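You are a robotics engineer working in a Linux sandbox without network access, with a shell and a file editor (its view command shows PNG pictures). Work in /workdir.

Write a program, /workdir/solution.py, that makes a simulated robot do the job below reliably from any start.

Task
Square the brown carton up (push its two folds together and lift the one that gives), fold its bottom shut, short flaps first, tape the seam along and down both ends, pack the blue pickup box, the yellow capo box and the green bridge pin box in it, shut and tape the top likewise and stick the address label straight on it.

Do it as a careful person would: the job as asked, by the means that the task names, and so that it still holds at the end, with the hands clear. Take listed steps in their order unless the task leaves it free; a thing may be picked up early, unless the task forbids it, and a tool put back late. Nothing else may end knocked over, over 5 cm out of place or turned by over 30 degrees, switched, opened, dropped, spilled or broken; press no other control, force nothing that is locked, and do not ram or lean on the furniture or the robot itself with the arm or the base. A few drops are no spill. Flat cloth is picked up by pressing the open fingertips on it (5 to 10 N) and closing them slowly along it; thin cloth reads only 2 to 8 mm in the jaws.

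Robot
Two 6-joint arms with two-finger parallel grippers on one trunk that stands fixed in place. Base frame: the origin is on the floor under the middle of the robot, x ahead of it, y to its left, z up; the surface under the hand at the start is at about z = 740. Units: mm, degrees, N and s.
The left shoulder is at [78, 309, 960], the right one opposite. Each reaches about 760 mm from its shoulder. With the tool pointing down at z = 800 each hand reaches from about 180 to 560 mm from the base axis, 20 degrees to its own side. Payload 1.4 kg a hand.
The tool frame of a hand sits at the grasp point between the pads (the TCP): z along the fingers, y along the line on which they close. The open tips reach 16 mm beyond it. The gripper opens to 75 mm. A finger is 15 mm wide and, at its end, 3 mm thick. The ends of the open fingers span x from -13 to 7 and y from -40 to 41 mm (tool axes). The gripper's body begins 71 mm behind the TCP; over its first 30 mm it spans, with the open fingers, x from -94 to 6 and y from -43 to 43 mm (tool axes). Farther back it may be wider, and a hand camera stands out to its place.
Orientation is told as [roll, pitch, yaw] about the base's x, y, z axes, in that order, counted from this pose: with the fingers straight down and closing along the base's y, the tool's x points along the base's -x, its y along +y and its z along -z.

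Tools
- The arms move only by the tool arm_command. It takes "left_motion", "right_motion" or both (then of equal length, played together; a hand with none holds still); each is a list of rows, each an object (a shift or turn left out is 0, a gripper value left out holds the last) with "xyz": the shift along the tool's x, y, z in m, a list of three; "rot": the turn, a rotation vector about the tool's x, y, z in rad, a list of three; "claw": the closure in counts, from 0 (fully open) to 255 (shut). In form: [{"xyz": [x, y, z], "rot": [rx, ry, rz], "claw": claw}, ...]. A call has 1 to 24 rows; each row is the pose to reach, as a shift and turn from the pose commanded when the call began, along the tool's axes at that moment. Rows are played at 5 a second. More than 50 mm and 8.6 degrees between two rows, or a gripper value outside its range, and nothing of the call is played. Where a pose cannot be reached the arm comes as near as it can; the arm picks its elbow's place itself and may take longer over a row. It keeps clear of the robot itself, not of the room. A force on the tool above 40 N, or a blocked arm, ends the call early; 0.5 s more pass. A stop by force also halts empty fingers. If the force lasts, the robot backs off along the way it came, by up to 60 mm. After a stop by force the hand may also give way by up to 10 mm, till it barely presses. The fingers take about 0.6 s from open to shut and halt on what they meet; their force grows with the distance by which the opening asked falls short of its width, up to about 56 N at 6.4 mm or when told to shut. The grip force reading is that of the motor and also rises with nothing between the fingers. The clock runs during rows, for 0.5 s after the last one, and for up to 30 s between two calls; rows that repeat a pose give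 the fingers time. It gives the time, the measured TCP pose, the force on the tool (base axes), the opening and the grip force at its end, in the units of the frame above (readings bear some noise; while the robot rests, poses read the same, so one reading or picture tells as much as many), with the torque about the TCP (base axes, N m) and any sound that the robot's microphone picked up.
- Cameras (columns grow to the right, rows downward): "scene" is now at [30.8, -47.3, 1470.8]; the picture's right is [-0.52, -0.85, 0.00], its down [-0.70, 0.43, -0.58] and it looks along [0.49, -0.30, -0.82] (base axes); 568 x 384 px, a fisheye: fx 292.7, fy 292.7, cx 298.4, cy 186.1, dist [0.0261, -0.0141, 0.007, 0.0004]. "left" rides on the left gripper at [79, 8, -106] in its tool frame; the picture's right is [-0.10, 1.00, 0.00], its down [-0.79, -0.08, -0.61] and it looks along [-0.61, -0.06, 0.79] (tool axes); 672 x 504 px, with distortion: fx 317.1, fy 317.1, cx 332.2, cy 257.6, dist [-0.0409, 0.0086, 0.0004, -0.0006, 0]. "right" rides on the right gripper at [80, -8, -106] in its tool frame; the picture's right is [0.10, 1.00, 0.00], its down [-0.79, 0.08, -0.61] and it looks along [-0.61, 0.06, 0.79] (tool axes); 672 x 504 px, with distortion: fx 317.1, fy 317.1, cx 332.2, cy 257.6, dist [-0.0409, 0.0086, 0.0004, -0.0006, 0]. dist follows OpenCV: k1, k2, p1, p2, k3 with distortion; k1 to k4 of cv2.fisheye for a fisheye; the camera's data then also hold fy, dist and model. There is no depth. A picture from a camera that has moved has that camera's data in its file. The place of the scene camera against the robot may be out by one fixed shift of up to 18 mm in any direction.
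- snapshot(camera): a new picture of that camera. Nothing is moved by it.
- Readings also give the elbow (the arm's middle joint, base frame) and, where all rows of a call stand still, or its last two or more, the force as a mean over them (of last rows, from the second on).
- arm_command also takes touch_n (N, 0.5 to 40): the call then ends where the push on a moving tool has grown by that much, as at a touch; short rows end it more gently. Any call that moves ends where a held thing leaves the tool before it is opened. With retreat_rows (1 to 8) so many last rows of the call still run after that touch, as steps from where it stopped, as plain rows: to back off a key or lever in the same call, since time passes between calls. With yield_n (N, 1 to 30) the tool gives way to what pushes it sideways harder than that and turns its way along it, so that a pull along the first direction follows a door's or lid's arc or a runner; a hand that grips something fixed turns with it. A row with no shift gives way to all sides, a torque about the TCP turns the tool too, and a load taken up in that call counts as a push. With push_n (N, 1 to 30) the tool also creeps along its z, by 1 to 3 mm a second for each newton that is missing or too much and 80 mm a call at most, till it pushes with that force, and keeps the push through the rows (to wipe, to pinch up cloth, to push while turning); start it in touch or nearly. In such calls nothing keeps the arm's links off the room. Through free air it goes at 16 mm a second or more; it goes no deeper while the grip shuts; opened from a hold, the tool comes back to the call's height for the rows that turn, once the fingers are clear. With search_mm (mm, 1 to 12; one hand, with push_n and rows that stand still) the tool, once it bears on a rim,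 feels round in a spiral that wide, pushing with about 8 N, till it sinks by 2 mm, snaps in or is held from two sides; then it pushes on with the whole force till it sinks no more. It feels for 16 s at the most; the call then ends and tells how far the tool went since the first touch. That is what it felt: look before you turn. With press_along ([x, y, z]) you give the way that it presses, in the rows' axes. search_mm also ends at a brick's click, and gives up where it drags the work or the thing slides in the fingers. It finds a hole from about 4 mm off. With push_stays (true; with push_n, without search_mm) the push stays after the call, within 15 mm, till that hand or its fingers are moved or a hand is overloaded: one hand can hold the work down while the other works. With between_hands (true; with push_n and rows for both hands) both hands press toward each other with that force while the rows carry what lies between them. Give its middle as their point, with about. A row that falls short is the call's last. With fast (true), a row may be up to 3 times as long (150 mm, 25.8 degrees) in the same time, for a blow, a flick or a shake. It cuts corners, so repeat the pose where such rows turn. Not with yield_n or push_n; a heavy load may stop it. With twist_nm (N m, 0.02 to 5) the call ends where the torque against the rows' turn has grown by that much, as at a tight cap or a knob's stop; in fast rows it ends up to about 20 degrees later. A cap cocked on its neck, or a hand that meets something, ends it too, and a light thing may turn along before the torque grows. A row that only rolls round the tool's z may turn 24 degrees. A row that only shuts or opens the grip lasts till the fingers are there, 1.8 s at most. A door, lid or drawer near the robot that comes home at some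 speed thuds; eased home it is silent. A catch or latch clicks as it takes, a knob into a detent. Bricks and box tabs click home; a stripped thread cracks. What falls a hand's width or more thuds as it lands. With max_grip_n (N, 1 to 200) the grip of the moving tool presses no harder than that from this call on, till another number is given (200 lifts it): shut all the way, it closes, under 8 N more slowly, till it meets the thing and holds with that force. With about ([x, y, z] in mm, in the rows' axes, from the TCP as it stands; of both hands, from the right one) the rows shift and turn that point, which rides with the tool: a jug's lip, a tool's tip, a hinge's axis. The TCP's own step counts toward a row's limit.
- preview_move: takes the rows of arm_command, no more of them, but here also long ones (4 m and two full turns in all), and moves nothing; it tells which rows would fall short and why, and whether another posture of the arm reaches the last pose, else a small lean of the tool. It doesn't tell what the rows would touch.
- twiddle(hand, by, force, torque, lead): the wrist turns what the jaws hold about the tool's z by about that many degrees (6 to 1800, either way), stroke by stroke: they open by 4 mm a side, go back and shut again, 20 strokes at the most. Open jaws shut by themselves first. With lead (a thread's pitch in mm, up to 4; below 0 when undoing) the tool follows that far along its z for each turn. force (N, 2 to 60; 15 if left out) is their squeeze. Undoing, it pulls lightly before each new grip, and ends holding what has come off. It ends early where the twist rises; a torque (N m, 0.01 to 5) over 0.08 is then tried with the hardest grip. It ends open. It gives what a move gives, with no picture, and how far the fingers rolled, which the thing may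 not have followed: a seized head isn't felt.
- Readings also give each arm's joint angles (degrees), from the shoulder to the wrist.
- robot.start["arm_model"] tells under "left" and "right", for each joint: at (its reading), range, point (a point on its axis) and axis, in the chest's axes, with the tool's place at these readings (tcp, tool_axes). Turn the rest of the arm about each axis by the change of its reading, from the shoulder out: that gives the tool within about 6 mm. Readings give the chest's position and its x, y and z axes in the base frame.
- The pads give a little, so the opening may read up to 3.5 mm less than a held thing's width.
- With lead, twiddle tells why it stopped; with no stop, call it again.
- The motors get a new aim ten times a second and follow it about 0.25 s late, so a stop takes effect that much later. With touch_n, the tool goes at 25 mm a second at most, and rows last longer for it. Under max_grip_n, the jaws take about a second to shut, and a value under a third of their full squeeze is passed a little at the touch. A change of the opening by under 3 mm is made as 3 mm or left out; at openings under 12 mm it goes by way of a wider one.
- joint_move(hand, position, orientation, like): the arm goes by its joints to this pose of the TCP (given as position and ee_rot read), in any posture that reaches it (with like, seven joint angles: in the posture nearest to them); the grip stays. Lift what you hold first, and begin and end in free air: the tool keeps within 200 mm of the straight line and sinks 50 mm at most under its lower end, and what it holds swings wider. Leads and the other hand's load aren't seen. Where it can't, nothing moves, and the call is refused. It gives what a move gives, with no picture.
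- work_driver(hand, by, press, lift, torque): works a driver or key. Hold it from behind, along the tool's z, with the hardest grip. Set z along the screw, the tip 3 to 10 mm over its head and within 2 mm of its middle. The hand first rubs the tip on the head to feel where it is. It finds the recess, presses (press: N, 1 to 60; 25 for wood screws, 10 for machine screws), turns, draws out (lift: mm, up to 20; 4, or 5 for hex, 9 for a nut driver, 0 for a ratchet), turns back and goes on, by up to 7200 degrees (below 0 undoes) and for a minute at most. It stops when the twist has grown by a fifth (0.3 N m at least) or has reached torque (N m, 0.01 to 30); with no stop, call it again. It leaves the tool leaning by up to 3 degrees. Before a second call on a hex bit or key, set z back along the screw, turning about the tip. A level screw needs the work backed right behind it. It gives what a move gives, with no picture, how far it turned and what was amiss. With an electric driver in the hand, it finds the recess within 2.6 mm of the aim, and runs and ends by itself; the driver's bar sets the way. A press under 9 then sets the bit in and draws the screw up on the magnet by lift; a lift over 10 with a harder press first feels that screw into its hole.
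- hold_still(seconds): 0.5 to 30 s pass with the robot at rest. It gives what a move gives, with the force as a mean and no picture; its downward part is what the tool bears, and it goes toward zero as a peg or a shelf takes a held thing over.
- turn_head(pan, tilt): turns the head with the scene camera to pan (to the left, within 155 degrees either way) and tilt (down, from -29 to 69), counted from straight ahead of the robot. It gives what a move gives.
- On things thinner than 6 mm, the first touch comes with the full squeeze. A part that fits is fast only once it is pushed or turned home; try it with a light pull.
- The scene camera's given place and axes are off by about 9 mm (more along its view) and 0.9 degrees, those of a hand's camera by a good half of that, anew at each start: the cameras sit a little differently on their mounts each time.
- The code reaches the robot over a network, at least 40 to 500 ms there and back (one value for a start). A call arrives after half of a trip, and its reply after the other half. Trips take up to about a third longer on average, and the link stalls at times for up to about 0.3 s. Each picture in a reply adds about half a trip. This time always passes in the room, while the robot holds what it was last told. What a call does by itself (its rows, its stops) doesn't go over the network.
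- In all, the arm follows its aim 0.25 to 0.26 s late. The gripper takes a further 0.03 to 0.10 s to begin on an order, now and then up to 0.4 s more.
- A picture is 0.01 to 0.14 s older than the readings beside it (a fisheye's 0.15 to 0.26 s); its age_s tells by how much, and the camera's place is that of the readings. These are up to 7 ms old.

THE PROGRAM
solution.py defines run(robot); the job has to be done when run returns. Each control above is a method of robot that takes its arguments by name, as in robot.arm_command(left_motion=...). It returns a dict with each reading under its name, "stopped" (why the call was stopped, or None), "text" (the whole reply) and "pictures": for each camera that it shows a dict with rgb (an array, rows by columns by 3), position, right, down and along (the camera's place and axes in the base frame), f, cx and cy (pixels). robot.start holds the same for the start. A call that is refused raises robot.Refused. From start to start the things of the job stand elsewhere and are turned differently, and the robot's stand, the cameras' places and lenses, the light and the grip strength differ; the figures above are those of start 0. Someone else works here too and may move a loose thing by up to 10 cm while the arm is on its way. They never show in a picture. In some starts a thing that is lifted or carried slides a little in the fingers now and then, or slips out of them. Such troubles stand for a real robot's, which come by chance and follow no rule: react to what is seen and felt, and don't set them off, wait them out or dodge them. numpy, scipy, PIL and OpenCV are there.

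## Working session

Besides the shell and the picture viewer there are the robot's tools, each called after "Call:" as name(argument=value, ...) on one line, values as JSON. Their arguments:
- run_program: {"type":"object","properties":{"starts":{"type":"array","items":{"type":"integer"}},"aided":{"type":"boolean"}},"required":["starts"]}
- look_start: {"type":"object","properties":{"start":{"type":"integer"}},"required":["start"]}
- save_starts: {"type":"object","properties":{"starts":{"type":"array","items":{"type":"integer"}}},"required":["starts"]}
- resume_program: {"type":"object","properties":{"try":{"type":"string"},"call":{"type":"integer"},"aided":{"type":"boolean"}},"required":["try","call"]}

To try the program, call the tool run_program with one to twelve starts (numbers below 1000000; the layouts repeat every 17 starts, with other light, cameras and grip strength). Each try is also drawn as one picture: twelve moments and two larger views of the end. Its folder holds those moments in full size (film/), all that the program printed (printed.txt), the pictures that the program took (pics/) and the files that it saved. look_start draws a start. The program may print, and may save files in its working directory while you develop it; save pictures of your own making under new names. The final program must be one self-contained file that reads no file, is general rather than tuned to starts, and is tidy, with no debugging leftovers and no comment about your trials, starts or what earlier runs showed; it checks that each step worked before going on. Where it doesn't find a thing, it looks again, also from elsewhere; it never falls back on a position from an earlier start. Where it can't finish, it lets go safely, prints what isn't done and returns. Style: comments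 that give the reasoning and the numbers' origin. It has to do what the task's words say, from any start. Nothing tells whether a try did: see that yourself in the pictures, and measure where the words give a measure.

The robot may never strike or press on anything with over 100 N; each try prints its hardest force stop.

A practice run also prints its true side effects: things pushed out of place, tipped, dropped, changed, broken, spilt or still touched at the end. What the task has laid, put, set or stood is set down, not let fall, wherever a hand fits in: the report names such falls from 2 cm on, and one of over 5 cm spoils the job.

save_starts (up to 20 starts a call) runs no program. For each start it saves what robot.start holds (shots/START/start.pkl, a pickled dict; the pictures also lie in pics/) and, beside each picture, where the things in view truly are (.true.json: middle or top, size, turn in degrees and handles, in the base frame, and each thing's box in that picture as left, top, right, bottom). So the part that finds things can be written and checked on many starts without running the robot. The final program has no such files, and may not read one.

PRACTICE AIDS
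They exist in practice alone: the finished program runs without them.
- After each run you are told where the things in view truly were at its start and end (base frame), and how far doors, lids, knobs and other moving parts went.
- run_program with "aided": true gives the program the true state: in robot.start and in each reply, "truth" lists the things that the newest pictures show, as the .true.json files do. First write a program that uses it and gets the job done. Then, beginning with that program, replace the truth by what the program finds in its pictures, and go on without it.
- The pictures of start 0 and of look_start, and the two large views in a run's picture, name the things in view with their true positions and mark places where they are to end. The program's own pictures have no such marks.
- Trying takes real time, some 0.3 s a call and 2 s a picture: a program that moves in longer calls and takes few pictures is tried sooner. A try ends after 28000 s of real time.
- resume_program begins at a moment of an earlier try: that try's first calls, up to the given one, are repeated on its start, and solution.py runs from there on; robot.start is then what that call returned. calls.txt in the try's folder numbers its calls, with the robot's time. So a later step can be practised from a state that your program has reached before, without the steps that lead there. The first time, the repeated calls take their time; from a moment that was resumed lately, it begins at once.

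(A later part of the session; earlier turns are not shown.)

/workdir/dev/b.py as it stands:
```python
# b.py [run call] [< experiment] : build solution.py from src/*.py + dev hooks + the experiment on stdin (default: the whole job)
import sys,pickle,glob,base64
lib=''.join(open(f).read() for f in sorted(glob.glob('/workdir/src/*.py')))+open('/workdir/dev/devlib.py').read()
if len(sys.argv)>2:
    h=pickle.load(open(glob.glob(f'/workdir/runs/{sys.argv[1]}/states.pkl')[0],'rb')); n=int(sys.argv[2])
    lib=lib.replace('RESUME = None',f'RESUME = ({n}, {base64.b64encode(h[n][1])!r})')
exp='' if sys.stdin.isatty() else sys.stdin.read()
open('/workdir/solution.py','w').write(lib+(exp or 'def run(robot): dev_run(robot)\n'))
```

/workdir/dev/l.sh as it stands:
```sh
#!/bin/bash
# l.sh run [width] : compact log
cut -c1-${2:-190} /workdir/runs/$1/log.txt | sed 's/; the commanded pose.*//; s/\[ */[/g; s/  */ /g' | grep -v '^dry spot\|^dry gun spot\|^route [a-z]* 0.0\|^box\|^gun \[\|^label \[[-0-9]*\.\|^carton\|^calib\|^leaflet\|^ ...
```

```bash
cd /workdir; for s in 19 21 30; do echo "-- $s"; cat runs/099_start$s/printed.txt | tail -3; tail -2 runs/099_start$s/log.txt | cut -c1-150; done; dmesg 2>/dev/null | tail -5; cat /sys/fs/cgroup/memory.events 2>/dev/null; cat /sys/fs/cgroup/memory.max /sys/fs/cgroup/memory.peak 2>/dev/null; cat tmp/dry.py; cat dev/off.py
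```

```text
-- 19
box yellow capo box (95, 48, 28) [480.   96.   92.7   1.9] 0.89
box green bridge pin box (70, 42, 26) [575.6  78.1 130.7   0.8] 0.89
-- 21
box yellow capo box (95, 48, 28) [344.9 155.7   9.2   4.6] 0.85
box green bridge pin box (70, 42, 26) [533.7 135.1  54.    2.5] 0.93
-- 30
box yellow capo box (95, 48, 28) [577.1  -3.5  92.8   0.4] 0.84
box green bridge pin box (70, 42, 26) [494.4  21.5  40.1   1. ] 0.93
# dry run of the whole job on layouts; draws tmp/plan{n}.png
from off import *
def draw(im,blocks,col,th=1):
    for b in blocks:
        P=b.skin()[:,:2]; cv2.polylines(im,[cv2.convexHull(np.c_[(400-P[:,1])*.36,(820-P[:,0])*.36].astype(np.int32))],True,col,th,cv2.LINE_AA)
for n in map(int,sys.argv[1:]):
    job=make_dry(loads(open(f'/workdir/tmp/job{n}.pkl','rb').read())['job'])
    f=open(f'/workdir/tmp/dry{n}.txt','w',buffering=1); DEV.note=lambda *a:print(*a,file=f)
    t0=DEV.t0=time.time(); DEV.states={}; im=np.full((260,430,3),255,np.uint8); cv2.putText(im,str(n),(4,250),0,.7,(0,0,0),2)
    draw(im,job.things()+job.neighbours()[:2]+[Block([job.front+280,job.border-408,0],np.eye(3),[560,816,1])],(0,0,0)); draw(im,job.carton.blocks(),(190,190,190))
    def step(j,name):
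        DEV.note(f'== {name} #{j.tries[name]} ({time.time()-t0:.0f} s) {brief(j.carton,False)}')
        col=next((c for k,c in (('fold the left b',(0,160,0)),('fold the back',(255,0,0)),('tape the',(0,0,255)),('stand',(0,160,255))) if name.startswith(k)),None)
        if col: draw(im,[j.carton.wall(s) for s in Carton.SIDES],col)
        if 'tape the' in name: draw(im,gun_blocks(j.gun),(200,0,200))
        if j.tries[name]>2: raise SystemExit
    DEV.step=step
    try: r=job.work()
    except SystemExit: r='stuck'
    except Exception: r='crash'; DEV.note(traceback.format_exc())
    DEV.note('END',r,job.body.robot.rows); print(n,r,round(time.time()-t0),job.body.robot.rows,flush=True); cv2.imwrite(f'/workdir/tmp/plan{n}.png',im)
# offline helper: from off import *  (library + loaders of saved pictures)
import glob,sys
exec(''.join(open(f).read() for f in sorted(glob.glob('/workdir/src/*.py')))+open('/workdir/dev/devlib.py').read())
class Fake:
    def __init__(s,reply): s.start=dict(reply,text='')
def recs(run): return [pickle.load(open(f,'rb')) for f in sorted(glob.glob(f'/workdir/runs/{run}/p[0-9]*.pkl'))]
def view_of(d,b=None,cal=False):
    b=b or Body(Fake(d['reply'])); b.take(dict(d['reply'],text=''))
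    if cal:
        for a,c in zip(b.arms,d['cal'][0]): a.offset,a.shift,a.camera=c
        b.head=d['cal'][1]
    p=dict(d['pic']); p['rgb']=cv2.imdecode(p['rgb'],1); return View(p,b,d['cam'])
def shot(run,*ns):
    """job (as it was at the first of these snapshots) and views; sets the truth"""
    views=[]; job=None; DEV.truth={}
    for n in ns:
        d=pickle.load(open(glob.glob(f'/workdir/runs/{run}/q{n:04d}.pkl')[0],'rb')); st=loads(d['state']); job=job or st['job']; DEV.gauge=st['gauge']; DEV.seen=st['seen']; DEV.n=n
        DEV.eat(d); p=dict(d['pic']); p['rgb']=cv2.imdecode(p['rgb'],1); views.append(View(p,st['job'].body,d['cam']))
    return job,views
class Dry:
    """a robot that goes exactly where it is told"""
    class Refused(Exception): pass
    def __init__(s,reply):
        s.start=s.r=dict(reply,stopped=None,text='',pictures={}); s.rows=0
        s.pose={h:Pose(reply[h+'_position'],rpy(*reply[h+'_ee_rot'])) for h in('left','right')}
    def arm_command(s,**k):
        s.r=dict(s.r)
        for h in s.pose:
            if h+'_motion' in k:
                m=k[h+'_motion'][-1]; n=len(k[h+'_motion'])
                if 'claw' in m: s.r[h+'_grip_width']=75*(1-m['claw']/255)
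        s.rows+=n; return s.r
def survey(n): return f'030_start{n}' if n in (0,1,2,3,4,5,10,11) else f'064_start{n}'
def layout(n): return pickle.load(open(f'/workdir/runs/{survey(n)}/truth.pkl','rb'))
_cal={}
def surveyed(n):
    """body and calibrated survey views of layout n"""
    if not _cal: [_cal.update(pickle.load(open(f'/workdir/tmp/cal{k}.pkl','rb'))) for k in (0,1)]
    rs=recs(survey(n)); b=Body(Fake(rs[0]['reply'])); views=[view_of(dict(d,cal=_cal[n]['cal']),b,True) for d in rs]
    for v,(p,R) in zip(views,_cal[n]['poses']): v.p,v.R=p,R
    return b,views,_cal[n]['spots']
def make_dry(job):
    """turns a job into one with an ideal robot and ideal sight"""
    job.body.robot=Dry(job.body.reply); job.body.adrift=False
    def moved(b,paths):
        for a in b.arms: a.q=a.joints_for(a.goal)
    def watch(thoroughly=False):
        job.travel({a:lookout(a) for a in job.body.arms},exact=False); job.expected=None; job.stuck=job.stuck or (job.tries['stick the label on'] and Block(job.carton.middle+FACE*Z,np.eye(3),LABEL)); return []
    def seize(arm,what,least,most,**o): job.body.grip({arm:(least+most)/2})
    def approach(poses,widths,recheck=None): job.travel(poses(),widths,exact=False)
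    def look_inside(name,near):
        job.travel({job.right:job.over_carton()},{job.right:0},exact=False); c=job.carton; job.boxes.pop(name,None); job.packed[name]=Block((near.p-c.middle)@c.R,c.R.T@near.R,2*near.half)
    job.recheck_hold=lambda:None; job.packed=dict(job.packed); job.look_inside=look_inside
    DEV.moved=moved; job.watch=watch; job.seize=seize; job.approach=approach; job.glance=lambda *a:[]; job.body.look=lambda c:None; job.body.settle=lambda *a,**k:None
    DEV.in_hand=DEV.watched=DEV.rolled=lambda *a:None; DEV.pack=lambda j:None
    globals().update(tape_shown=lambda *a:[1],shows_inside=lambda *a:True)
    return job
```

```bash
cd /workdir; dev/l.sh 099_start18 150 | grep -n -i "==\|trouble\|in hand\|gun\|seize" | head -90
```

```text
1:survey dz -5.6 front 138.0 border 160.0 leaflet [628 -259 872] gun [504 -597 769] label [530 51 813] ['blue pickup box', 'yellow capo box', 'green bri
4:== 48 move the gun for the bottom #1 (262 s)
5:choose drag the gun 0.07 [-215, 0] station 4/8 room 44 q[-52 47 88 44 91 -61] gap -3 to 10 [438 -886 765] by [7 -44 -27 0]
6: 51 gun gun err [-1 -2 0]
7:seize gun 21.8 59.8
9:== 62 move the yellow capo box #1 (279 s)
12:seize yellow capo box 46.9 27.8
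16:== 82 square the carton up #1 (301 s)
27:== 115 stand the carton up #1 (348 s)
30:== 134 stand the carton up #2 (376 s)
33:== 159 fold the right bottom flap #1 (412 s)
43:== 192 fold the left bottom flap #1 (465 s)
55:== 223 crease the left bottom flap #1 (528 s)
59:== 240 crease the right bottom flap #1 (553 s)
64:== 256 fold the back bottom flap #1 (579 s)
68:== 271 fold the front bottom flap #1 (608 s)
72:== 294 tape the bottom #1 (641 s)
73: 298 gun gun err [-2 -3 3]
74:seize gun 21.8 59.9
75: 306 in hand taken centre [2 2 -3] handle [3 2 -4] tilt 0 0 w 21.8
77: 312 in hand upright centre [1 -2 2] handle [1 -2 4] tilt 95 94 w 21.8
101: 372 in hand back centre [1 3 -5] handle [1 4 -10] tilt 3 0 w 21.8
108:== 389 turn the carton from 270 degrees #1 (802 s)
111:== 410 turn the carton from 180 degrees #1 (830 s)
114:== 432 pack the blue pickup box #1 (863 s)
118:seize blue pickup box 52.7 27.7
122:== 459 pack the blue pickup box #2 (898 s)
124:seize blue pickup box 51.9 29.1
131:== 494 make room #1 (941 s)
137:== 507 pack the yellow capo box #1 (960 s)
139:seize yellow capo box 47.1 28.2
146:== 537 pack the green bridge pin box #1 (1000 s)
150:seize green bridge pin box 40.6 26.7
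154:== 555 pack the green bridge pin box #2 (1025 s)
156:seize green bridge pin box 40.7 28.2
163:== 581 fold the right top flap #1 (1056 s)
173:== 614 fold the left top flap #1 (1114 s)
183:== 644 crease the left top flap #1 (1167 s)
188:== 663 crease the right top flap #1 (1189 s)
192:== 677 fold the front top flap #1 (1207 s)
196:== 696 fold the back top flap #1 (1235 s)
201:== 718 tape the top #1 (1270 s)
202: 722 gun gun err [-2 -4 3]
203:seize gun 21.8 60.5
204: 730 in hand taken centre [3 2 -3] handle [3 3 -3] tilt 0 0 w 21.8
206:731 TROUBLE stopped in row 7 (right hand): the held thing left the tool
208:== 748 move the gun for the top #1 (1305 s)
209:748 TROUBLE no way to drag the gun
211:== 761 tape the top #2 (1325 s)
212: 765 gun gun err [-2 -3 3]
213:seize gun 21.9 59.9
214: 777 in hand taken centre [1 3 -3] handle [1 2 -3] tilt 0 1 w 21.9
216: 783 in hand upright centre [0 -2 2] handle [1 -2 4] tilt 92 91 w 21.8
241: 845 in hand back centre [2 4 -5] handle [2 5 -7] tilt 1 0 w 21.8
249:== 862 stick the label on #1 (1499 s)
253: 890 in hand label {'name': 'address label', 'centre': [409.0, -223.0, 930.0], 'size': [76.0, 114.0, 0.0], 'yaw': -151.0, 'tilt': 33, 'foot_top_z': 
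256:== 923 smooth the label #1 (1580 s)
259:== 946 put the gun back #1 (1607 s)
260:946 TROUBLE no way to drag the gun
263:== 960 put the gun back #2 (1620 s)
264:960 TROUBLE no way to drag the gun
267:== 973 put the gun back #3 (1632 s)
268:973 TROUBLE no way to drag the gun
271:== 986 put the gun back #4 (1645 s)
272:986 TROUBLE no way to drag the gun
275:END put the gun back 999 1657 clock 1709.6
```

```bash
cd /workdir; cat src/d_things.py; cat src/c_sight.py
```

```text
# ------------------------------------------------------------ finding the things
# Each finder returns what it found, or None. near is where the thing was last; without it, or if the
# thing is no longer there, the whole of the area is searched.

BOXES = {"blue pickup box": (100, 52, 36), "yellow capo box": (95, 48, 28), "green bridge pin box": (70, 42, 26)}
LABEL, LABEL_HEIGHT = (76, 114, 0.2), 75.0
AREA = ((170, -750), (760, 350))    # what the arms reach of the table
SURE = 0.6      # a fit is believed if this share of its rim is seen; true ones have 0.8 or more, false ones 0.4


def yaw_of(R):
    return atan2d(R[1, 0], R[0, 0])


def find_box(views, name, others, near=None, floor=TABLE):
    """A box standing on any of its faces, with x along its length and z up."""
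    paint, size = name.split()[0], BOXES[name]

    def place(sides, starts, rise=2.0):
        def model(x):
            return [Block([x[0], x[1], floor + sides[2] / 2 + x[3]], rot_z(x[2]), sides)]
        x, share = best_fit(model, ([*start, 0] for start in starts), [7, 7, 14, rise], views, [paint], others, 7)
        DEV.note('box', name, sides, x, round(share, 2))  #dev
        return share, model(x)[0] if share else None

    best = place(2 * near.half, [[*near.p[:2], yaw_of(near.R)]]) if near else (0, None)
    for i, j, k in ((0, 1, 2), (0, 2, 1), (1, 2, 0)):
        if best[0] < 0.75:
            sides = (size[i], size[j], size[k])
            plan = [Block([0, 0, floor + sides[2] / 2], np.eye(3), sides)]
            starts = candidates(views, paint, plan, *AREA, np.arange(0, 180, 12), others, 3)
            best = max(best, place(sides, starts), key=lambda found: found[0])
    return best[1] if best[0] > SURE else None


def loose_flaps(carton, taped):
    """The flaps that are neither taped down nor under the carton."""
    return [key for key in carton.flaps if key[1] not in taped and carton.flap(*key).p[2] > TABLE + 45]


def fit_carton(views, like, taped, others, wide):
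    """The carton near the one given, up to about wide mm and half as many degrees off; and its share."""
    flaps = loose_flaps(like, taped)

    def carton(x):
        bent = Carton(like.p, like.R, x[4], {**like.flaps, **dict(zip(flaps, x[5:]))})
        return bent.set_down(x[:2], rot_z(x[2]) @ rot_x(like.roll), x[3])

    shear = 0.2 if like.square < 8 else 1.0 if taped else 0.6 * wide
    x, share = fit(lambda x: carton(x).blocks(), [*like.middle[:2], yaw_of(like.R), 0, like.square, *map(like.flaps.get, flaps)],
                   [wide, wide, wide / 2.5, 1.5, shear] + [4] * len(flaps), views, ["card"], others, 12)
    return carton(x), share


def evidence(views, carton, others):
    """How well the carton's edges show. One within it may fail to, where both its sides are lit alike; its rim can't."""
    total = 0.0
    for outline in (Outline(view, carton.blocks(), others, 12) for view in views):
        if len(outline.block):
            seen = outline.edges(["card"], 2, 1)[1][:, 0]
            total += np.where(outline.rim, np.interp(seen, (0.05, 0.3), (-2.5, 1)), np.interp(seen, (0.08, 0.3), (-1, 1))).sum()
    return total


def flap_angle(views, carton, key, others):
    """The angle of a flap at which the carton's edges show best; where little shows, it stays as expected."""
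    return max(np.arange(-12.0, 101, 4),
               key=lambda angle: evidence(views, carton.bent({key: angle}), others) - min(abs(angle - carton.flaps[key]) / 4, 10))


def find_carton(views, likes, taped, others, anywhere=False):
    """The carton, in one of the states that are expected, else shifted or rolled over."""
    def refined(like, wide):
        carton, share = fit_carton(views, like, taped, others, wide)
        if share > 0.3:
            for key in loose_flaps(carton, taped):
                if key[1] == carton.upper_end and carton.roll in (UPRIGHT, BOTTOM_UP):
                    carton = carton.bent({key: flap_angle(views, carton, key, others)})
            carton, share = fit_carton(views, carton, taped, others, 5)
        DEV.note('carton', round(share, 2), carton.middle, carton.roll)  #dev
        return carton, share

    def elsewhere(like):
        skin = (np.vstack([block.skin() for block in like.blocks()]) - like.middle * [1, 1, 0]) @ rot_z(yaw_of(like.R))
        low, high = np.percentile(skin, (5, 92), axis=0)
        plan = [Block((low + high) / 2, np.eye(3), high - low)]
        return [like.placed(*place) for place in candidates(views, "card", plan, (200, -450), (680, 150), np.arange(-135, -30, 9), others, 2)]

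    def guesses():
        """Cartons to start from, how far off each may be, and by how much its share must be better to count."""
        if not anywhere:
            yield from ((like, 10, 0) for like in likes)
        yield from ((guess, 10, 0) for like in likes for guess in elsewhere(like))
        yield from ((like, 25, 0) for like in likes)
        last = likes[-1]
        if last.roll == LYING and not taped:
            yield from ((guess, 10, 0.05) for square in (2, 30, 55, 80) for guess in elsewhere(last.folded(square)))
        if last.square > 50:
            yield from ((guess, 10, 0.15) for roll in (90, 180, 270) for guess in elsewhere(last.placed(0, 0, -90, last.roll + roll)))

    best, merit = None, 0.0
    for guess, wide, doubt in guesses():
        if merit > 0.8 - doubt:
            break
        carton, share = refined(guess, wide)
        if share > SURE and share - doubt > merit:
            best, merit = carton, share - doubt
    if best and taped == {-1} and max(best.flaps[side, 1] for side in best.SIDES) < 25:
        # With its top flaps straight, it has the same outline when it is rolled half round.
        twin = best.bent({(side, 1): 0 for side in best.SIDES}).set_down(best.middle + (FLAP - CARD) * best.R[:, 1], best.R @ rot_x(180))
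        twin, _ = fit_carton(views, twin, taped, others, 8)
        best = max(best, twin, key=lambda carton: evidence(views, carton, others))
    return best


def gun_marks(gun):
    """What the fits know of the gun: the top of its roll, hub, knob and roller, and the handle."""
    def at(x, y, z):
        return gun.p + gun.R @ [x, y, z]
    return [Disc(at(*ROLL[:2], 24), gun.R, 53), Disc(at(*ROLL[:2], 24.5), gun.R, 37), Disc(at(*ROLL[:2], 28.5), gun.R, 13.8),
            Disc(at(1, 0, 24.5), gun.R, ROLLER), Block(at(-228, 33, 0), gun.R, [130, 21, 29])]


GUN_PAINTS = ["card", "red", "red", "dark", "red"]


def find_gun(views, others, near=None):
    """The gun lying on its plate."""
    def lying(x):
        return Pose(np.array([x[0], x[1], TABLE + 28 + x[3]]) - rot_z(x[2]) @ ROLL, rot_z(x[2]))

    def starts():
        if near:
            yield [*(near.p + near.R @ ROLL)[:2], yaw_of(near.R), 0]
        red = [Block([0, 0, TABLE + 45], np.eye(3), [62, 62, 1]), Block([-126, -27, 0], np.eye(3), [130, 24, 1])]
        for start in candidates(views, "red", red, *AREA, np.arange(-180, 180, 8), others, 3):
            yield [*start, 0]

    x, share = best_fit(lambda x: gun_marks(lying(x)), starts(), [7, 7, 4, 2], views, GUN_PAINTS, others, 7, 0.7)
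    DEV.note('gun', x, round(share, 2))  #dev
    return lying(x) if share > SURE else None


def find_gun_in_hand(view, hand, near):
    """The gun's pose in the frame of the hand, whose jaws leave it free to slide and to turn between them."""
    def held(x):
        R = near.R @ rot_y(x[3])
        return Pose(near.p + near.R @ (HANDLE + x[:3]) - R @ HANDLE, R)

    x, share = best_fit(lambda x: gun_marks(Pose(hand.p + hand.R @ held(x).p, hand.R @ held(x).R)),
                        ([0, 0, 0, degrees] for degrees in (0, 10, -10)), [6, 1, 4, 5], [view], GUN_PAINTS, step=4, ample=SURE)
    DEV.note('      held', x, round(share, 2))  #dev
    return held(x) if share > SURE - 0.1 else None


def find_label(views, others, near=None):
    """The label on its feeder, with y pointing away from its free end."""
    def model(x):
        return [Block([x[0], x[1], TABLE + LABEL_HEIGHT + x[3]], rot_z(x[2]), LABEL)]

    def starts():
        if near:
            yield [*near.p[:2], yaw_of(near.R), 0]
        for start in candidates(views, "white", model([0, 0, 0, 0]), (420, -150), AREA[1], np.arange(-150, -29, 8), others, 3):
            yield [*start, 0]

    x, share = best_fit(model, starts(), [6, 6, 5, 2], views, ["white"], others, 7)
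    DEV.note('label', x, round(share, 2))  #dev
    return model(x)[0] if share > SURE + 0.1 else None


def find_stuck_label(views, carton, others):
    """The label on the top of the shut carton."""
    def model(x):
        return [Block(carton.middle + [x[0], x[1], FACE + 0.5], rot_z(yaw_of(carton.R) + 90 + x[2]), LABEL)]

    x, share = best_fit(model, ([*s * carton.way[:2], 0] for s in (0, 25, -25)), [8, 8, 5], views, ["white"], others, 7)
    DEV.note('stuck label', x, round(share, 2))  #dev
    return model(x)[0] if share > SURE else None


def feeder_under(label):
    return Block(label.at(y=27, z=-LABEL_HEIGHT / 2), label.R, [120, 118, LABEL_HEIGHT])


def round_label(label):
    """A block round the label's free end, which sticks to whatever brushes it."""
    return Block(label.at(y=-34, z=-10), label.R, [LABEL[0] + 16, 60, 36])


def find_leaflet(spots, views):
    """The leaflet behind the carton. Its plane, leaning back by 27 degrees, holds most of the raised spots."""
    spots = spots[(spots[:, 2] > TABLE + 20) & (spots[:, 0] > 400) & (spots[:, 1] < 250) & (spots[:, 1] > -650)]
    best = (0, None, None)
    for yaw in np.arange(-120, -60, 1.0):
        depth = spots @ rot_z(yaw) @ rot_x(-27)[:, 1]
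        on = abs(depth - depth[:, None]) < 4
        best = max(best, (on.sum(1).max(), yaw, spots[on[on.sum(1).argmax()]]), key=lambda found: found[0])
    _, yaw, on = best
    across, depth = np.median(on @ rot_z(yaw) @ rot_x(-27), 0)[:2]

    def model(x):
        R = rot_z(yaw) @ rot_x(-27)
        middle = R @ [across + x[0], depth + x[1], (TABLE + 133 - depth * R[2, 1]) / R[2, 2]]
        return [Block(middle, rot_z(x[2]) @ R, [420, 2, 297])]

    x, share = best_fit(model, ([shift, 0, 0] for shift in (40, 80, 0, 120)), [20, 3, 2], views, ["white"], step=25, ample=0.6)
    DEV.note('leaflet', x, round(share, 2))  #dev
    return model(x)[0]


def find_station(views, others):
    """x of the table's front edge and y of the station's left border, from the blue mat beyond that border."""
    blue, cells = from_above(views, "blue mat", TABLE, (130, -50), (620, 500), others)
    along = np.median(blue[cells[:, 0, 0] > 400], 0)
    j = 5 + np.argmax([np.minimum(along[j:j + 5], 0.6).mean() - along[:j].max() - along[j - 5:j].mean() for j in range(5, len(along) - 5)])
    strip = blue[:, j + 1:j + 5].mean(1)
    i = np.argmax(np.convolve(strip, np.ones(6) / 6, "valid") > 0.4)
    return cells[i, 0, 0] - 12, cells[0, j, 1] - 10


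# ------------------------------------------------------- fitting models to pictures

class Disc(Block):
    """A round face; what it hides is taken to be a square within it."""
    ROUND = 1.5     # its radius over half of that square's side

    def __init__(self, centre, R, radius):
        super().__init__(centre, R, [2 * radius / self.ROUND] * 2 + [0.2])


def contour(block, eye, step):
    """Points of a block's outline as seen from the eye (in its half sizes), and the line's direction there."""
    if isinstance(block, Disc):
        angles = np.linspace(0, 360, int(10 * block.half[0] / step) + 4)[1:]
        return (block.ROUND * np.column_stack([cosd(angles), sind(angles), 0 * angles]),
                np.column_stack([-sind(angles), cosd(angles), 0 * angles]))
    eye, points, ways = (eye - block.p) @ block.R, [np.zeros((0, 3))], [np.zeros((0, 3))]
    for i, j, k in ((0, 1, 2), (1, 2, 0), (2, 0, 1)):
        n = int(2 * block.half[i] / step)
        for a, b in itertools.product((-1, 1), repeat=2) if n else ():
            if (a * eye[j] > block.half[j]) != (b * eye[k] > block.half[k]):     # just one of its faces shows
                line = np.zeros((n, 3))
                line[:, i], line[:, j], line[:, k] = (2 * np.arange(n) + 1) / n - 1, a, b
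                points.append(line)
                ways.append(np.eye(3)[[i] * n])
    return np.vstack(points), np.vstack(ways)


class Outline:
    """The points on the edges of some blocks that a view shows; rim marks those against the background."""

    def __init__(self, view, blocks, others, step, only=None):
        chosen = range(len(blocks)) if only is None else [only]
        found = [contour(blocks[k], view.p, step) for k in chosen]
        self.view, self.block = view, np.repeat(chosen, [len(local) for local, _ in found])
        self.local, way = (np.vstack(part) for part in zip(*found))
        points = self.points(blocks)
        keep = view.sees(points, [*blocks, *others])
        self.block, self.local, way, points = self.block[keep], self.local[keep], way[keep], points[keep]
        p, R, _ = (part[self.block] for part in stacked(blocks))
        out = np.cross(np.einsum("nij,nj->ni", R, way), points - view.p)
        out *= (np.sign((out * (points - p)).sum(1)) / np.linalg.norm(out, axis=1))[:, None]
        self.rim = np.isinf(reach_into(view.p, points + 2.5 * out, blocks))
        self.pixels = view.pixels(points)
        along = view.pixels(points + np.einsum("nij,nj->ni", R, way)) - self.pixels
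        normal = along[:, ::-1] * [1, -1] / np.linalg.norm(along, axis=1, keepdims=True)
        self.normal = normal * np.sign((normal * (view.pixels(points + out) - self.pixels)).sum(1, keepdims=True))

    def points(self, blocks):
        p, R, half = (part[self.block] for part in stacked(blocks))
        return p + np.einsum("nij,nj->ni", R, half * self.local)

    def shifts(self, blocks):
        """By how many pixels the edges move outward if the blocks are placed so."""
        return ((self.view.pixels(self.points(blocks)) - self.pixels) * self.normal).sum(1)

    def edges(self, paints, reach, most=5):
        """The likeliest edges across each point: how far out they are (pixels), and their merit (0 to 1)."""
        across = np.arange(-reach - 4, reach + 5)
        line = self.pixels[:, None] + across[:, None] * self.normal[:, None]
        colour = sum(sample(self.view.rgb.astype(np.float32), line + k * self.normal[:, None, ::-1] * [1, -1])
                     for k in (-1.5, 0, 1.5)) / 3
        slope = np.linalg.norm(colour[:, 2:] - colour[:, :-2], axis=2) / 2
        slope, before, after = slope[:, 3:-3], slope[:, 2:-4], slope[:, 4:-2]
        level = colour.mean(2)
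        contrast = (slope / (10 + (level[:, 2:-6] + level[:, 6:-2]) / 2)) ** 2
        paint = np.choose(self.block[:, None] % len(paints), [sample(self.view.paint(name), line) for name in paints])
        inside, outside = np.maximum(paint[:, :-8], paint[:, 2:-6]), np.minimum(paint[:, 6:-2], paint[:, 8:])
        fits = np.where(self.rim[:, None], 0.2 * inside + 0.8 * np.maximum(inside - outside, 0), 0.5 * inside) + 0.05
        # Grain and the flutes' stripes make slopes of 2 % a pixel; a true edge has 5 % or more.
        merit = (slope >= before) * (slope > after) * fits * contrast / (contrast + 0.05 ** 2)
        merit *= sample(self.view.clear, line[:, 4:-4]) == 255
        where = across[4:-4] + (after - before) / (2 * np.maximum(2 * slope - before - after, 1e-6))
        best = np.argsort(-merit, axis=1)[:, :most]
        return np.take_along_axis(np.clip(where, -reach, reach), best, 1), np.take_along_axis(merit, best, 1)


STRAY = 0.04    # the merit of "no edge here": weaker edges count for little


def fit(model, x, spread, views, paints, others=(), step=9.0):
    """The parameters at which a model's blocks agree best with the edges in the views.

    spread is how far they may be from x. Also returns the share of its rim that is then seen, from 0 to 1.
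    """
    x, spread, n = np.array(x, float), np.array(spread, float), len(x)
    first, chance = x, np.random.default_rng(0)
    for share, starts in ((1, 24), (0.25, 6), (0.05, 1)):
        blocks = model(x)
        outlines = [o for o in (Outline(view, blocks, others, step) for view in views) if len(o.block) > 3]
        if not outlines:
            return x, 0.0
        trials = [model(x + 0.01 * change) for change in np.diag(spread)]
        rates, found = [], []
        for k, outline in enumerate(outlines):
            # Each picture may be out by a shift of its own: a hand's camera by 0.15 degrees and 0.7 mm.
            far = np.linalg.norm(outline.points(blocks) - outline.view.p, axis=1, keepdims=True)
            rate = np.zeros((len(outline.block), n + 2 * len(outlines)))
            rate[:, :n] = np.column_stack([outline.shifts(trial) for trial in trials]) / 0.01
            rate[:, n + 2 * k:n + 2 * k + 2] = outline.normal * (np.hypot(0.8, 220 / far) if outline.view.arm else 0.5)
            rates.append(rate)
            wide = np.percentile(np.linalg.norm(rate[:, :n], axis=1), 80)
            found.append(outline.edges(paints, int(min(4 + 2 * share * wide, 60))))
        rate, (where, merit) = np.vstack(rates), (np.vstack(part) for part in zip(*found))
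        prior = np.r_[(first - x) / spread, np.zeros(2 * len(outlines))]
        moves = np.zeros((starts, len(prior)))
        moves[1:, :n] = chance.normal(0, 0.9 * share, (starts - 1, n))
        loose = share * np.linalg.norm(rate[:, :n], axis=1)
        for part in (0.5, 0.35, 0.25, 0.17, 0.12, 0.08, 0.05, 0.03, 0.01, 0, 0):   # expectation maximisation, ever stricter
            blur = (part * loose) ** 2 + 0.8 ** 2
            miss = where - (moves @ rate.T)[..., None]
            belief = merit * np.exp(-miss ** 2 / (2 * blur[:, None]))
            total = STRAY + belief.sum(2)
            weight = 0.2 / (blur * total)       # neighbouring points err alike, so five count as one
            normal = (rate.T * (weight * belief.sum(2))[:, None]) @ rate + np.eye(len(prior))
            moves = np.linalg.solve(normal, ((weight * (belief * where).sum(2)) @ rate + prior)[..., None])[..., 0]
        best = np.argmax(0.2 * np.log(total).sum(1) - ((moves - prior) ** 2).sum(1) / 2)
        x = x + spread * moves[best, :n]
    rim = np.concatenate([outline.rim for outline in outlines])
    DEV.fitted = outlines, moves[best, n:].reshape(-1, 2), total[best] > 0.2, np.sqrt(np.diag(np.linalg.inv(normal[best])))[:n] * spread  #dev
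    return x, (total[best][rim] > 0.2).sum() / (rim.sum() + 4)


def from_above(views, paint, height, low, high, others=(), step=5.0):
    """A map of a colour on a level plane, as the mean of the views; and the places of its cells."""
    cells = np.stack(np.meshgrid(*map(np.arange, low, high, (step, step)), [height], indexing="ij"), -1)[:, :, 0]
    seen = [view.sees(cells, others) for view in views]
    found = sum(sees * sample(view.paint(paint), view.pixels(cells)) for view, sees in zip(views, seen))
    return (found / np.maximum(sum(seen), 1)).astype(np.float32), cells


def candidates(views, paint, blocks, low, high, yaws, others=(), most=4, step=5.0):
    """Places (x, y, yaw) at which a colour fills the ground plan of some blocks, and ends round it."""
    reach = int(max(np.linalg.norm(block.p[:2]) + np.linalg.norm(block.half[:2]) for block in blocks) / step) + 6
    # Seen at a slant, a thing smears over any one plane; only its plan is covered both high up and low down.
    (upper, cells), (lower, _) = (from_above(views, paint, blocks[0].p[2] + up * blocks[0].half[2], np.subtract(low, step * reach),
                                             np.add(high, step * reach), others, step) for up in (0.8, -0.8))
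    plan = np.minimum(upper, lower)
    grid, scores = np.stack(np.mgrid[-reach:reach + 1, -reach:reach + 1, :1], -1)[:, :, 0] * step, []
    for yaw in yaws:
        inside = np.any([(abs((grid @ rot_z(yaw) - block.p * [1, 1, 0]) @ block.R) <= block.half).all(2) for block in blocks], 0)
        ring = cv2.dilate(inside.astype(np.uint8), np.ones((9, 9), np.uint8)) - inside
        scores.append(cv2.matchTemplate(plan, (inside / inside.sum() - ring / ring.sum()).astype(np.float32), cv2.TM_CCORR))
    scores, places = np.array(scores), []
    for _ in range(most):
        k, i, j = np.unravel_index(scores.argmax(), scores.shape)
        if scores[k, i, j] > 0.12:
            places.append([*cells[i + reach, j + reach, :2], yaws[k]])
        scores[max(k - 1, 0):k + 2, max(i - 4, 0):i + 5, max(j - 4, 0):j + 5] = -1
    return places


def best_fit(model, starts, spread, views, paints, others=(), step=9.0, ample=0.8):
    """The best of the fits from several starts, which are tried until one is ample."""
    best = (None, 0.0)
    for start in starts:
        found = fit(model, start, spread, views, paints, others, step)
        if 0.25 < found[1] <= ample:        # partly on the thing; from there, the rest may be in reach
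            found = max(found, fit(model, found[0], spread, views, paints, others, step), key=lambda found: found[1])
        best = max(best, found, key=lambda found: found[1])
        if best[1] > ample:
            break
    return best
```

```bash
cd /workdir; for s in 18 23 24; do echo "--- $s"; dev/l.sh 099_start$s 170 | grep -n -B4 -A12 "left the tool" | head -60; done
```

```text
--- 18
58- 240 watch [414 -233 866] y-88 r270 sq87 RB75 BB-7 LB100 | err [2 -1 0] [0 0 0] sq0 
59-== 240 crease the right bottom flap #1 (553 s)
60- 243 close [414 -233 864] y-88 r270 sq87 RB74 BB-8 LB99 | err [2 0 -2] [0 0 0] sq-0 
61- 245 astride r err [-5 1 -7] F [0 0 -2]
62:247 STOP stopped in row 3 (right hand): the held thing left the tool
63- 256 watch [412 -237 867] y-85 r270 sq87 RB95 BB-6 LB90 | err [2 0 0] [0 0 0] sq-0 
64-== 256 fold the back bottom flap #1 (579 s)
65- 259 close [413 -236 864] y-86 r270 sq88 RB96 BB-5 LB87 | err [3 1 -2] [0 0 0] sq0 
66- 264 rolled l err [1 -1 9] F [0 0 -7]
67- 271 watch [413 -231 866] y-84 r270 sq89 RB88 BB43 LB89 | err [3 0 0] [0 0 0] sq-0 
68-== 271 fold the front bottom flap #1 (608 s)
69- 274 close [413 -232 866] y-84 r270 sq89 RB89 BB41 LB88 | err [2 0 0] [0 0 0] sq0 
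70- 283 rolled l err [2 1 5] F [0 -1 -8]
71- 294 watch [421 -226 865] y-59 r270 sq87 FB41 RB86 BB41 LB86 | err [2 0 -2] [0 0 0] sq-0 
72-== 294 tape the bottom #1 (641 s)
73- 298 gun gun err [-2 -3 3]
74-seize gun 21.8 59.9
--
182- 644 watch [416 -233 791] y-94 r90 sq88 FB90 RB90 RT80 BB90 BT3 LB90 LT88 | err [2 0 -1] [0 0 0] sq0 
183-== 644 crease the left top flap #1 (1167 s)
184- 647 close [416 -234 791] y-94 r90 sq88 FB90 RB90 RT80 BB90 LB90 LT87 | err [2 0 -2] [0 0 0] sq0 
185- 652 astride r err [-9 -1 -8] F [0 -1 -1]
186:654 STOP stopped in row 3 (right hand): the held thing left the tool
187- 663 watch [417 -242 791] y-95 r90 sq88 FB90 RB90 RT81 BB90 BT3 LB90 LT93 | err [2 0 -1] [0 0 0] sq0 
188-== 663 crease the right top flap #1 (1189 s)
189- 666 close [417 -242 790] y-95 r90 sq87 FB90 RB90 RT79 BB90 LB90 LT93 | err [1 0 -2] [0 0 0] sq-0 
190- 668 astride r err [-7 1 -8] F [0 0 -1]
191- 677 watch [417 -236 791] y-94 r90 sq88 FB90 RB90 RT87 BB90 BT3 LB90 LT92 | err [2 0 -2] [0 0 0] sq0 
192-== 677 fold the front top flap #1 (1207 s)
193- 680 close [417 -235 793] y-94 r90 sq87 FB90 RB90 RT85 BB90 LB90 LT93 | err [2 1 1] [0 0 0] sq-0 
194- 689 rolled l err [-5 0 2] F [2 -2 -7]
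195- 696 watch [416 -237 792] y-94 r90 sq88 FB90 FT43 RB90 RT88 BB90 LB90 LT94 | err [2 0 -1] [0 0 0] sq0 
196-== 696 fold the back top flap #1 (1235 s)
197-choose hold a long flap 0.17 8 station 5/7 room 17 q[50 42 125 -71 73 47] gap -3 to 18 [459 -195 871] by [-48 34 -27 0]
198- 699 close [415 -237 792] y-95 r90 sq88 FB90 FT42 RB90 RT88 BB90 LB90 LT92 | err [1 -1 -1] [0 0 0] sq0 
--
201-== 718 tape the top #1 (1270 s)
202- 722 gun gun err [-2 -4 3]
203-seize gun 21.8 60.5
204- 730 in hand taken centre [3 2 -3] handle [3 3 -3] tilt 0 0 w 21.8
205:731 STOP stopped in row 7 (right hand): the held thing left the tool
206:731 TROUBLE stopped in row 7 (right hand): the held thing left the tool
207- 748 watch [417 -226 793] y-59 r90 sq87 FB90 FT43 RB90 RT88 BB90 BT42 LB90 LT92 | err [0 -1 0] [0 0 0] sq-0 
208-== 748 move the gun for the top #1 (1305 s)
209-748 TROUBLE no way to drag the gun
210- 761 watch [417 -226 792] y-59 r90 sq88 FB90 FT43 RB90 RT86 BB90 BT42 LB90 LT91 | err [1 -1 -1] [0 0 0] sq0 
211-== 761 tape the top #2 (1325 s)
212- 765 gun gun err [-2 -3 3]
213-seize gun 21.9 59.9
214- 777 in hand taken centre [1 3 -3] handle [1 2 -3] tilt 0 1 w 21.9
215- held [0.2 -0.4 0.9 0.9] 0.83
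216- 783 in hand upright centre [0 -2 2] handle [1 -2 4] tilt 92 91 w 21.8
217- 786 close [418 -223 793] y-59 r90 sq87 FB90 FT42 RB90 RT85 BB90 BT41 LB90 LT89 | err [2 2 1] [0 0 1] sq-0 
218- 797 shut l err [-2 2 -4] F [1 -1 -13]
--- 23
54- 229 watch [419 -232 868] y-88 r270 sq88 FB3 RB76 BB-7 LB102 | err [2 0 2] [0 0 0] sq0 
55-== 229 crease the right bottom flap #1 (560 s)
56- 232 close [418 -231 867] y-88 r270 sq88 FB3 RB75 BB-7 LB102 | err [2 0 1] [0 0 0] sq0 
57- 236 astride r err [-5 1 -7] F [0 0 -3]
58:238 STOP stopped in row 3 (right hand): the held thing left the tool
59- 247 watch [417 -235 868] y-86 r270 sq88 FB3 RB94 BB-7 LB90 | err [2 -1 2] [0 0 0] sq0 
60-== 247 fold the back bottom flap #1 (586 s)
61- 250 close [417 -233 868] y-87 r270 sq88 RB93 BB-5 LB87 | err [2 1 2] [0 0 0] sq0 
62- 257 rolled l err [0 1 8] F [1 -2 -7]
63- 264 watch [420 -231 868] y-86 r270 sq88 FB4 RB87 BB43 LB89 | err [1 -1 2] [0 0 0] sq0 
64-== 264 fold the front bottom flap #1 (616 s)
65- 267 close [421 -230 867] y-86 r270 sq87 RB88 BB41 LB87 | err [2 1 1] [0 0 0] sq-0 
66- 276 rolled l err [1 2 7] F [0 -1 -9]
67- 289 watch [422 -223 867] y-60 r270 sq88 FB41 RB85 BB42 LB86 | err [2 0 1] [0 0 0] sq0 
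68-== 289 tape the bottom #1 (655 s)
69- 293 gun gun err [0 -3 6]
70-seize gun 21.8 59.7
71- 303 in hand taken centre [2 2 -5] handle [3 2 -4] tilt 0 0 w 21.8
72:305 STOP stopped in row 24 (right hand): the held thing left the tool
73:305 TROUBLE stopped in row 24 (right hand): the held thing left the tool
74- 321 watch [422 -223 868] y-60 r270 sq87 FB41 RB87 BB41 LB89 | err [2 0 2] [0 0 0] sq-0 
75-== 321 move the gun for the bottom #2 (699 s)
76-321 TROUBLE no way to drag the gun
77- 334 watch [422 -223 868] y-60 r270 sq87 FB41 RB86 BB41 LB87 | err [1 0 1] [0 0 0] sq-0 
78-== 334 move the gun for the bottom #3 (731 s)
79-334 TROUBLE no way to drag the gun
80- 347 watch [422 -222 867] y-60 r270 sq87 FB41 RB86 BB41 LB87 | err [2 0 1] [0 0 0] sq0 
81-== 347 tape the bottom #2 (764 s)
82-route right -197.6 87 [13. -336.] [117, 126, 119, 109, 101, 95, 89, 84, 80, 76, 74, 73, 67, 61, 57, 53, 50, 48, 47, 47, 47, 47, 48, 33, 17, -1, -21, -41, -55, -50, -43,
83-348 TROUBLE no free way for the right arm
84- 362 watch [421 -223 868] y-60 r270 sq87 FB43 RB87 BB42 LB88 | err [1 0 2] [0 0 0] sq-0 
85-== 362 tape the bottom #3 (799 s)
--- 24
142-== 495 tape the bottom #3 (1005 s)
143- 499 gun gun err [-1 -2 4]
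144-seize gun 21.9 52.4
145- 508 in hand taken centre [1 -1 -4] handle [1 1 -3] tilt 0 0 w 21.9
146:510 STOP stopped in row 13 (right hand): the held thing left the tool
147-510 TEXT ['heard: thud']
148:510 TROUBLE stopped in row 13 (right hand): the held thing left the tool
149- 527 watch [497 -186 865] y-49 r270 sq87 FB82 RB87 BB88 LB91 | err [1 1 -1] [0 0 0] sq-0 TRUE FB90
150-== 527 move the gun for the bottom #2 (1046 s)
151-530 TROUBLE the gun is not where it was
152- 544 watch [498 -187 866] y-49 r270 sq87 FB83 RB92 BB89 LB100 | err [1 0 0] [0 0 0] sq-1 TRUE FB90 LB90
153-== 544 move the gun for the bottom #3 (1072 s)
154-547 TROUBLE the gun is not where it was
155- 561 watch [498 -187 866] y-49 r270 sq87 FB83 RB92 BB89 LB99 | err [2 1 0] [0 0 0] sq-1 TRUE FB90 LB90
156-== 561 tape the bottom #4 (1100 s)
157-565 TROUBLE the gun is not where it was
158- 580 watch [498 -186 866] y-48 r270 sq88 FB83 RB92 BB89 LB100 | err [1 1 0] [0 0 0] sq0 TRUE FB90 LB90
159-END tape the bottom 580 1133 clock 1035.0
160-label [-25 51 328] yaw -41.55046497634828 0 [76.0, 114.0, 0.0]
```

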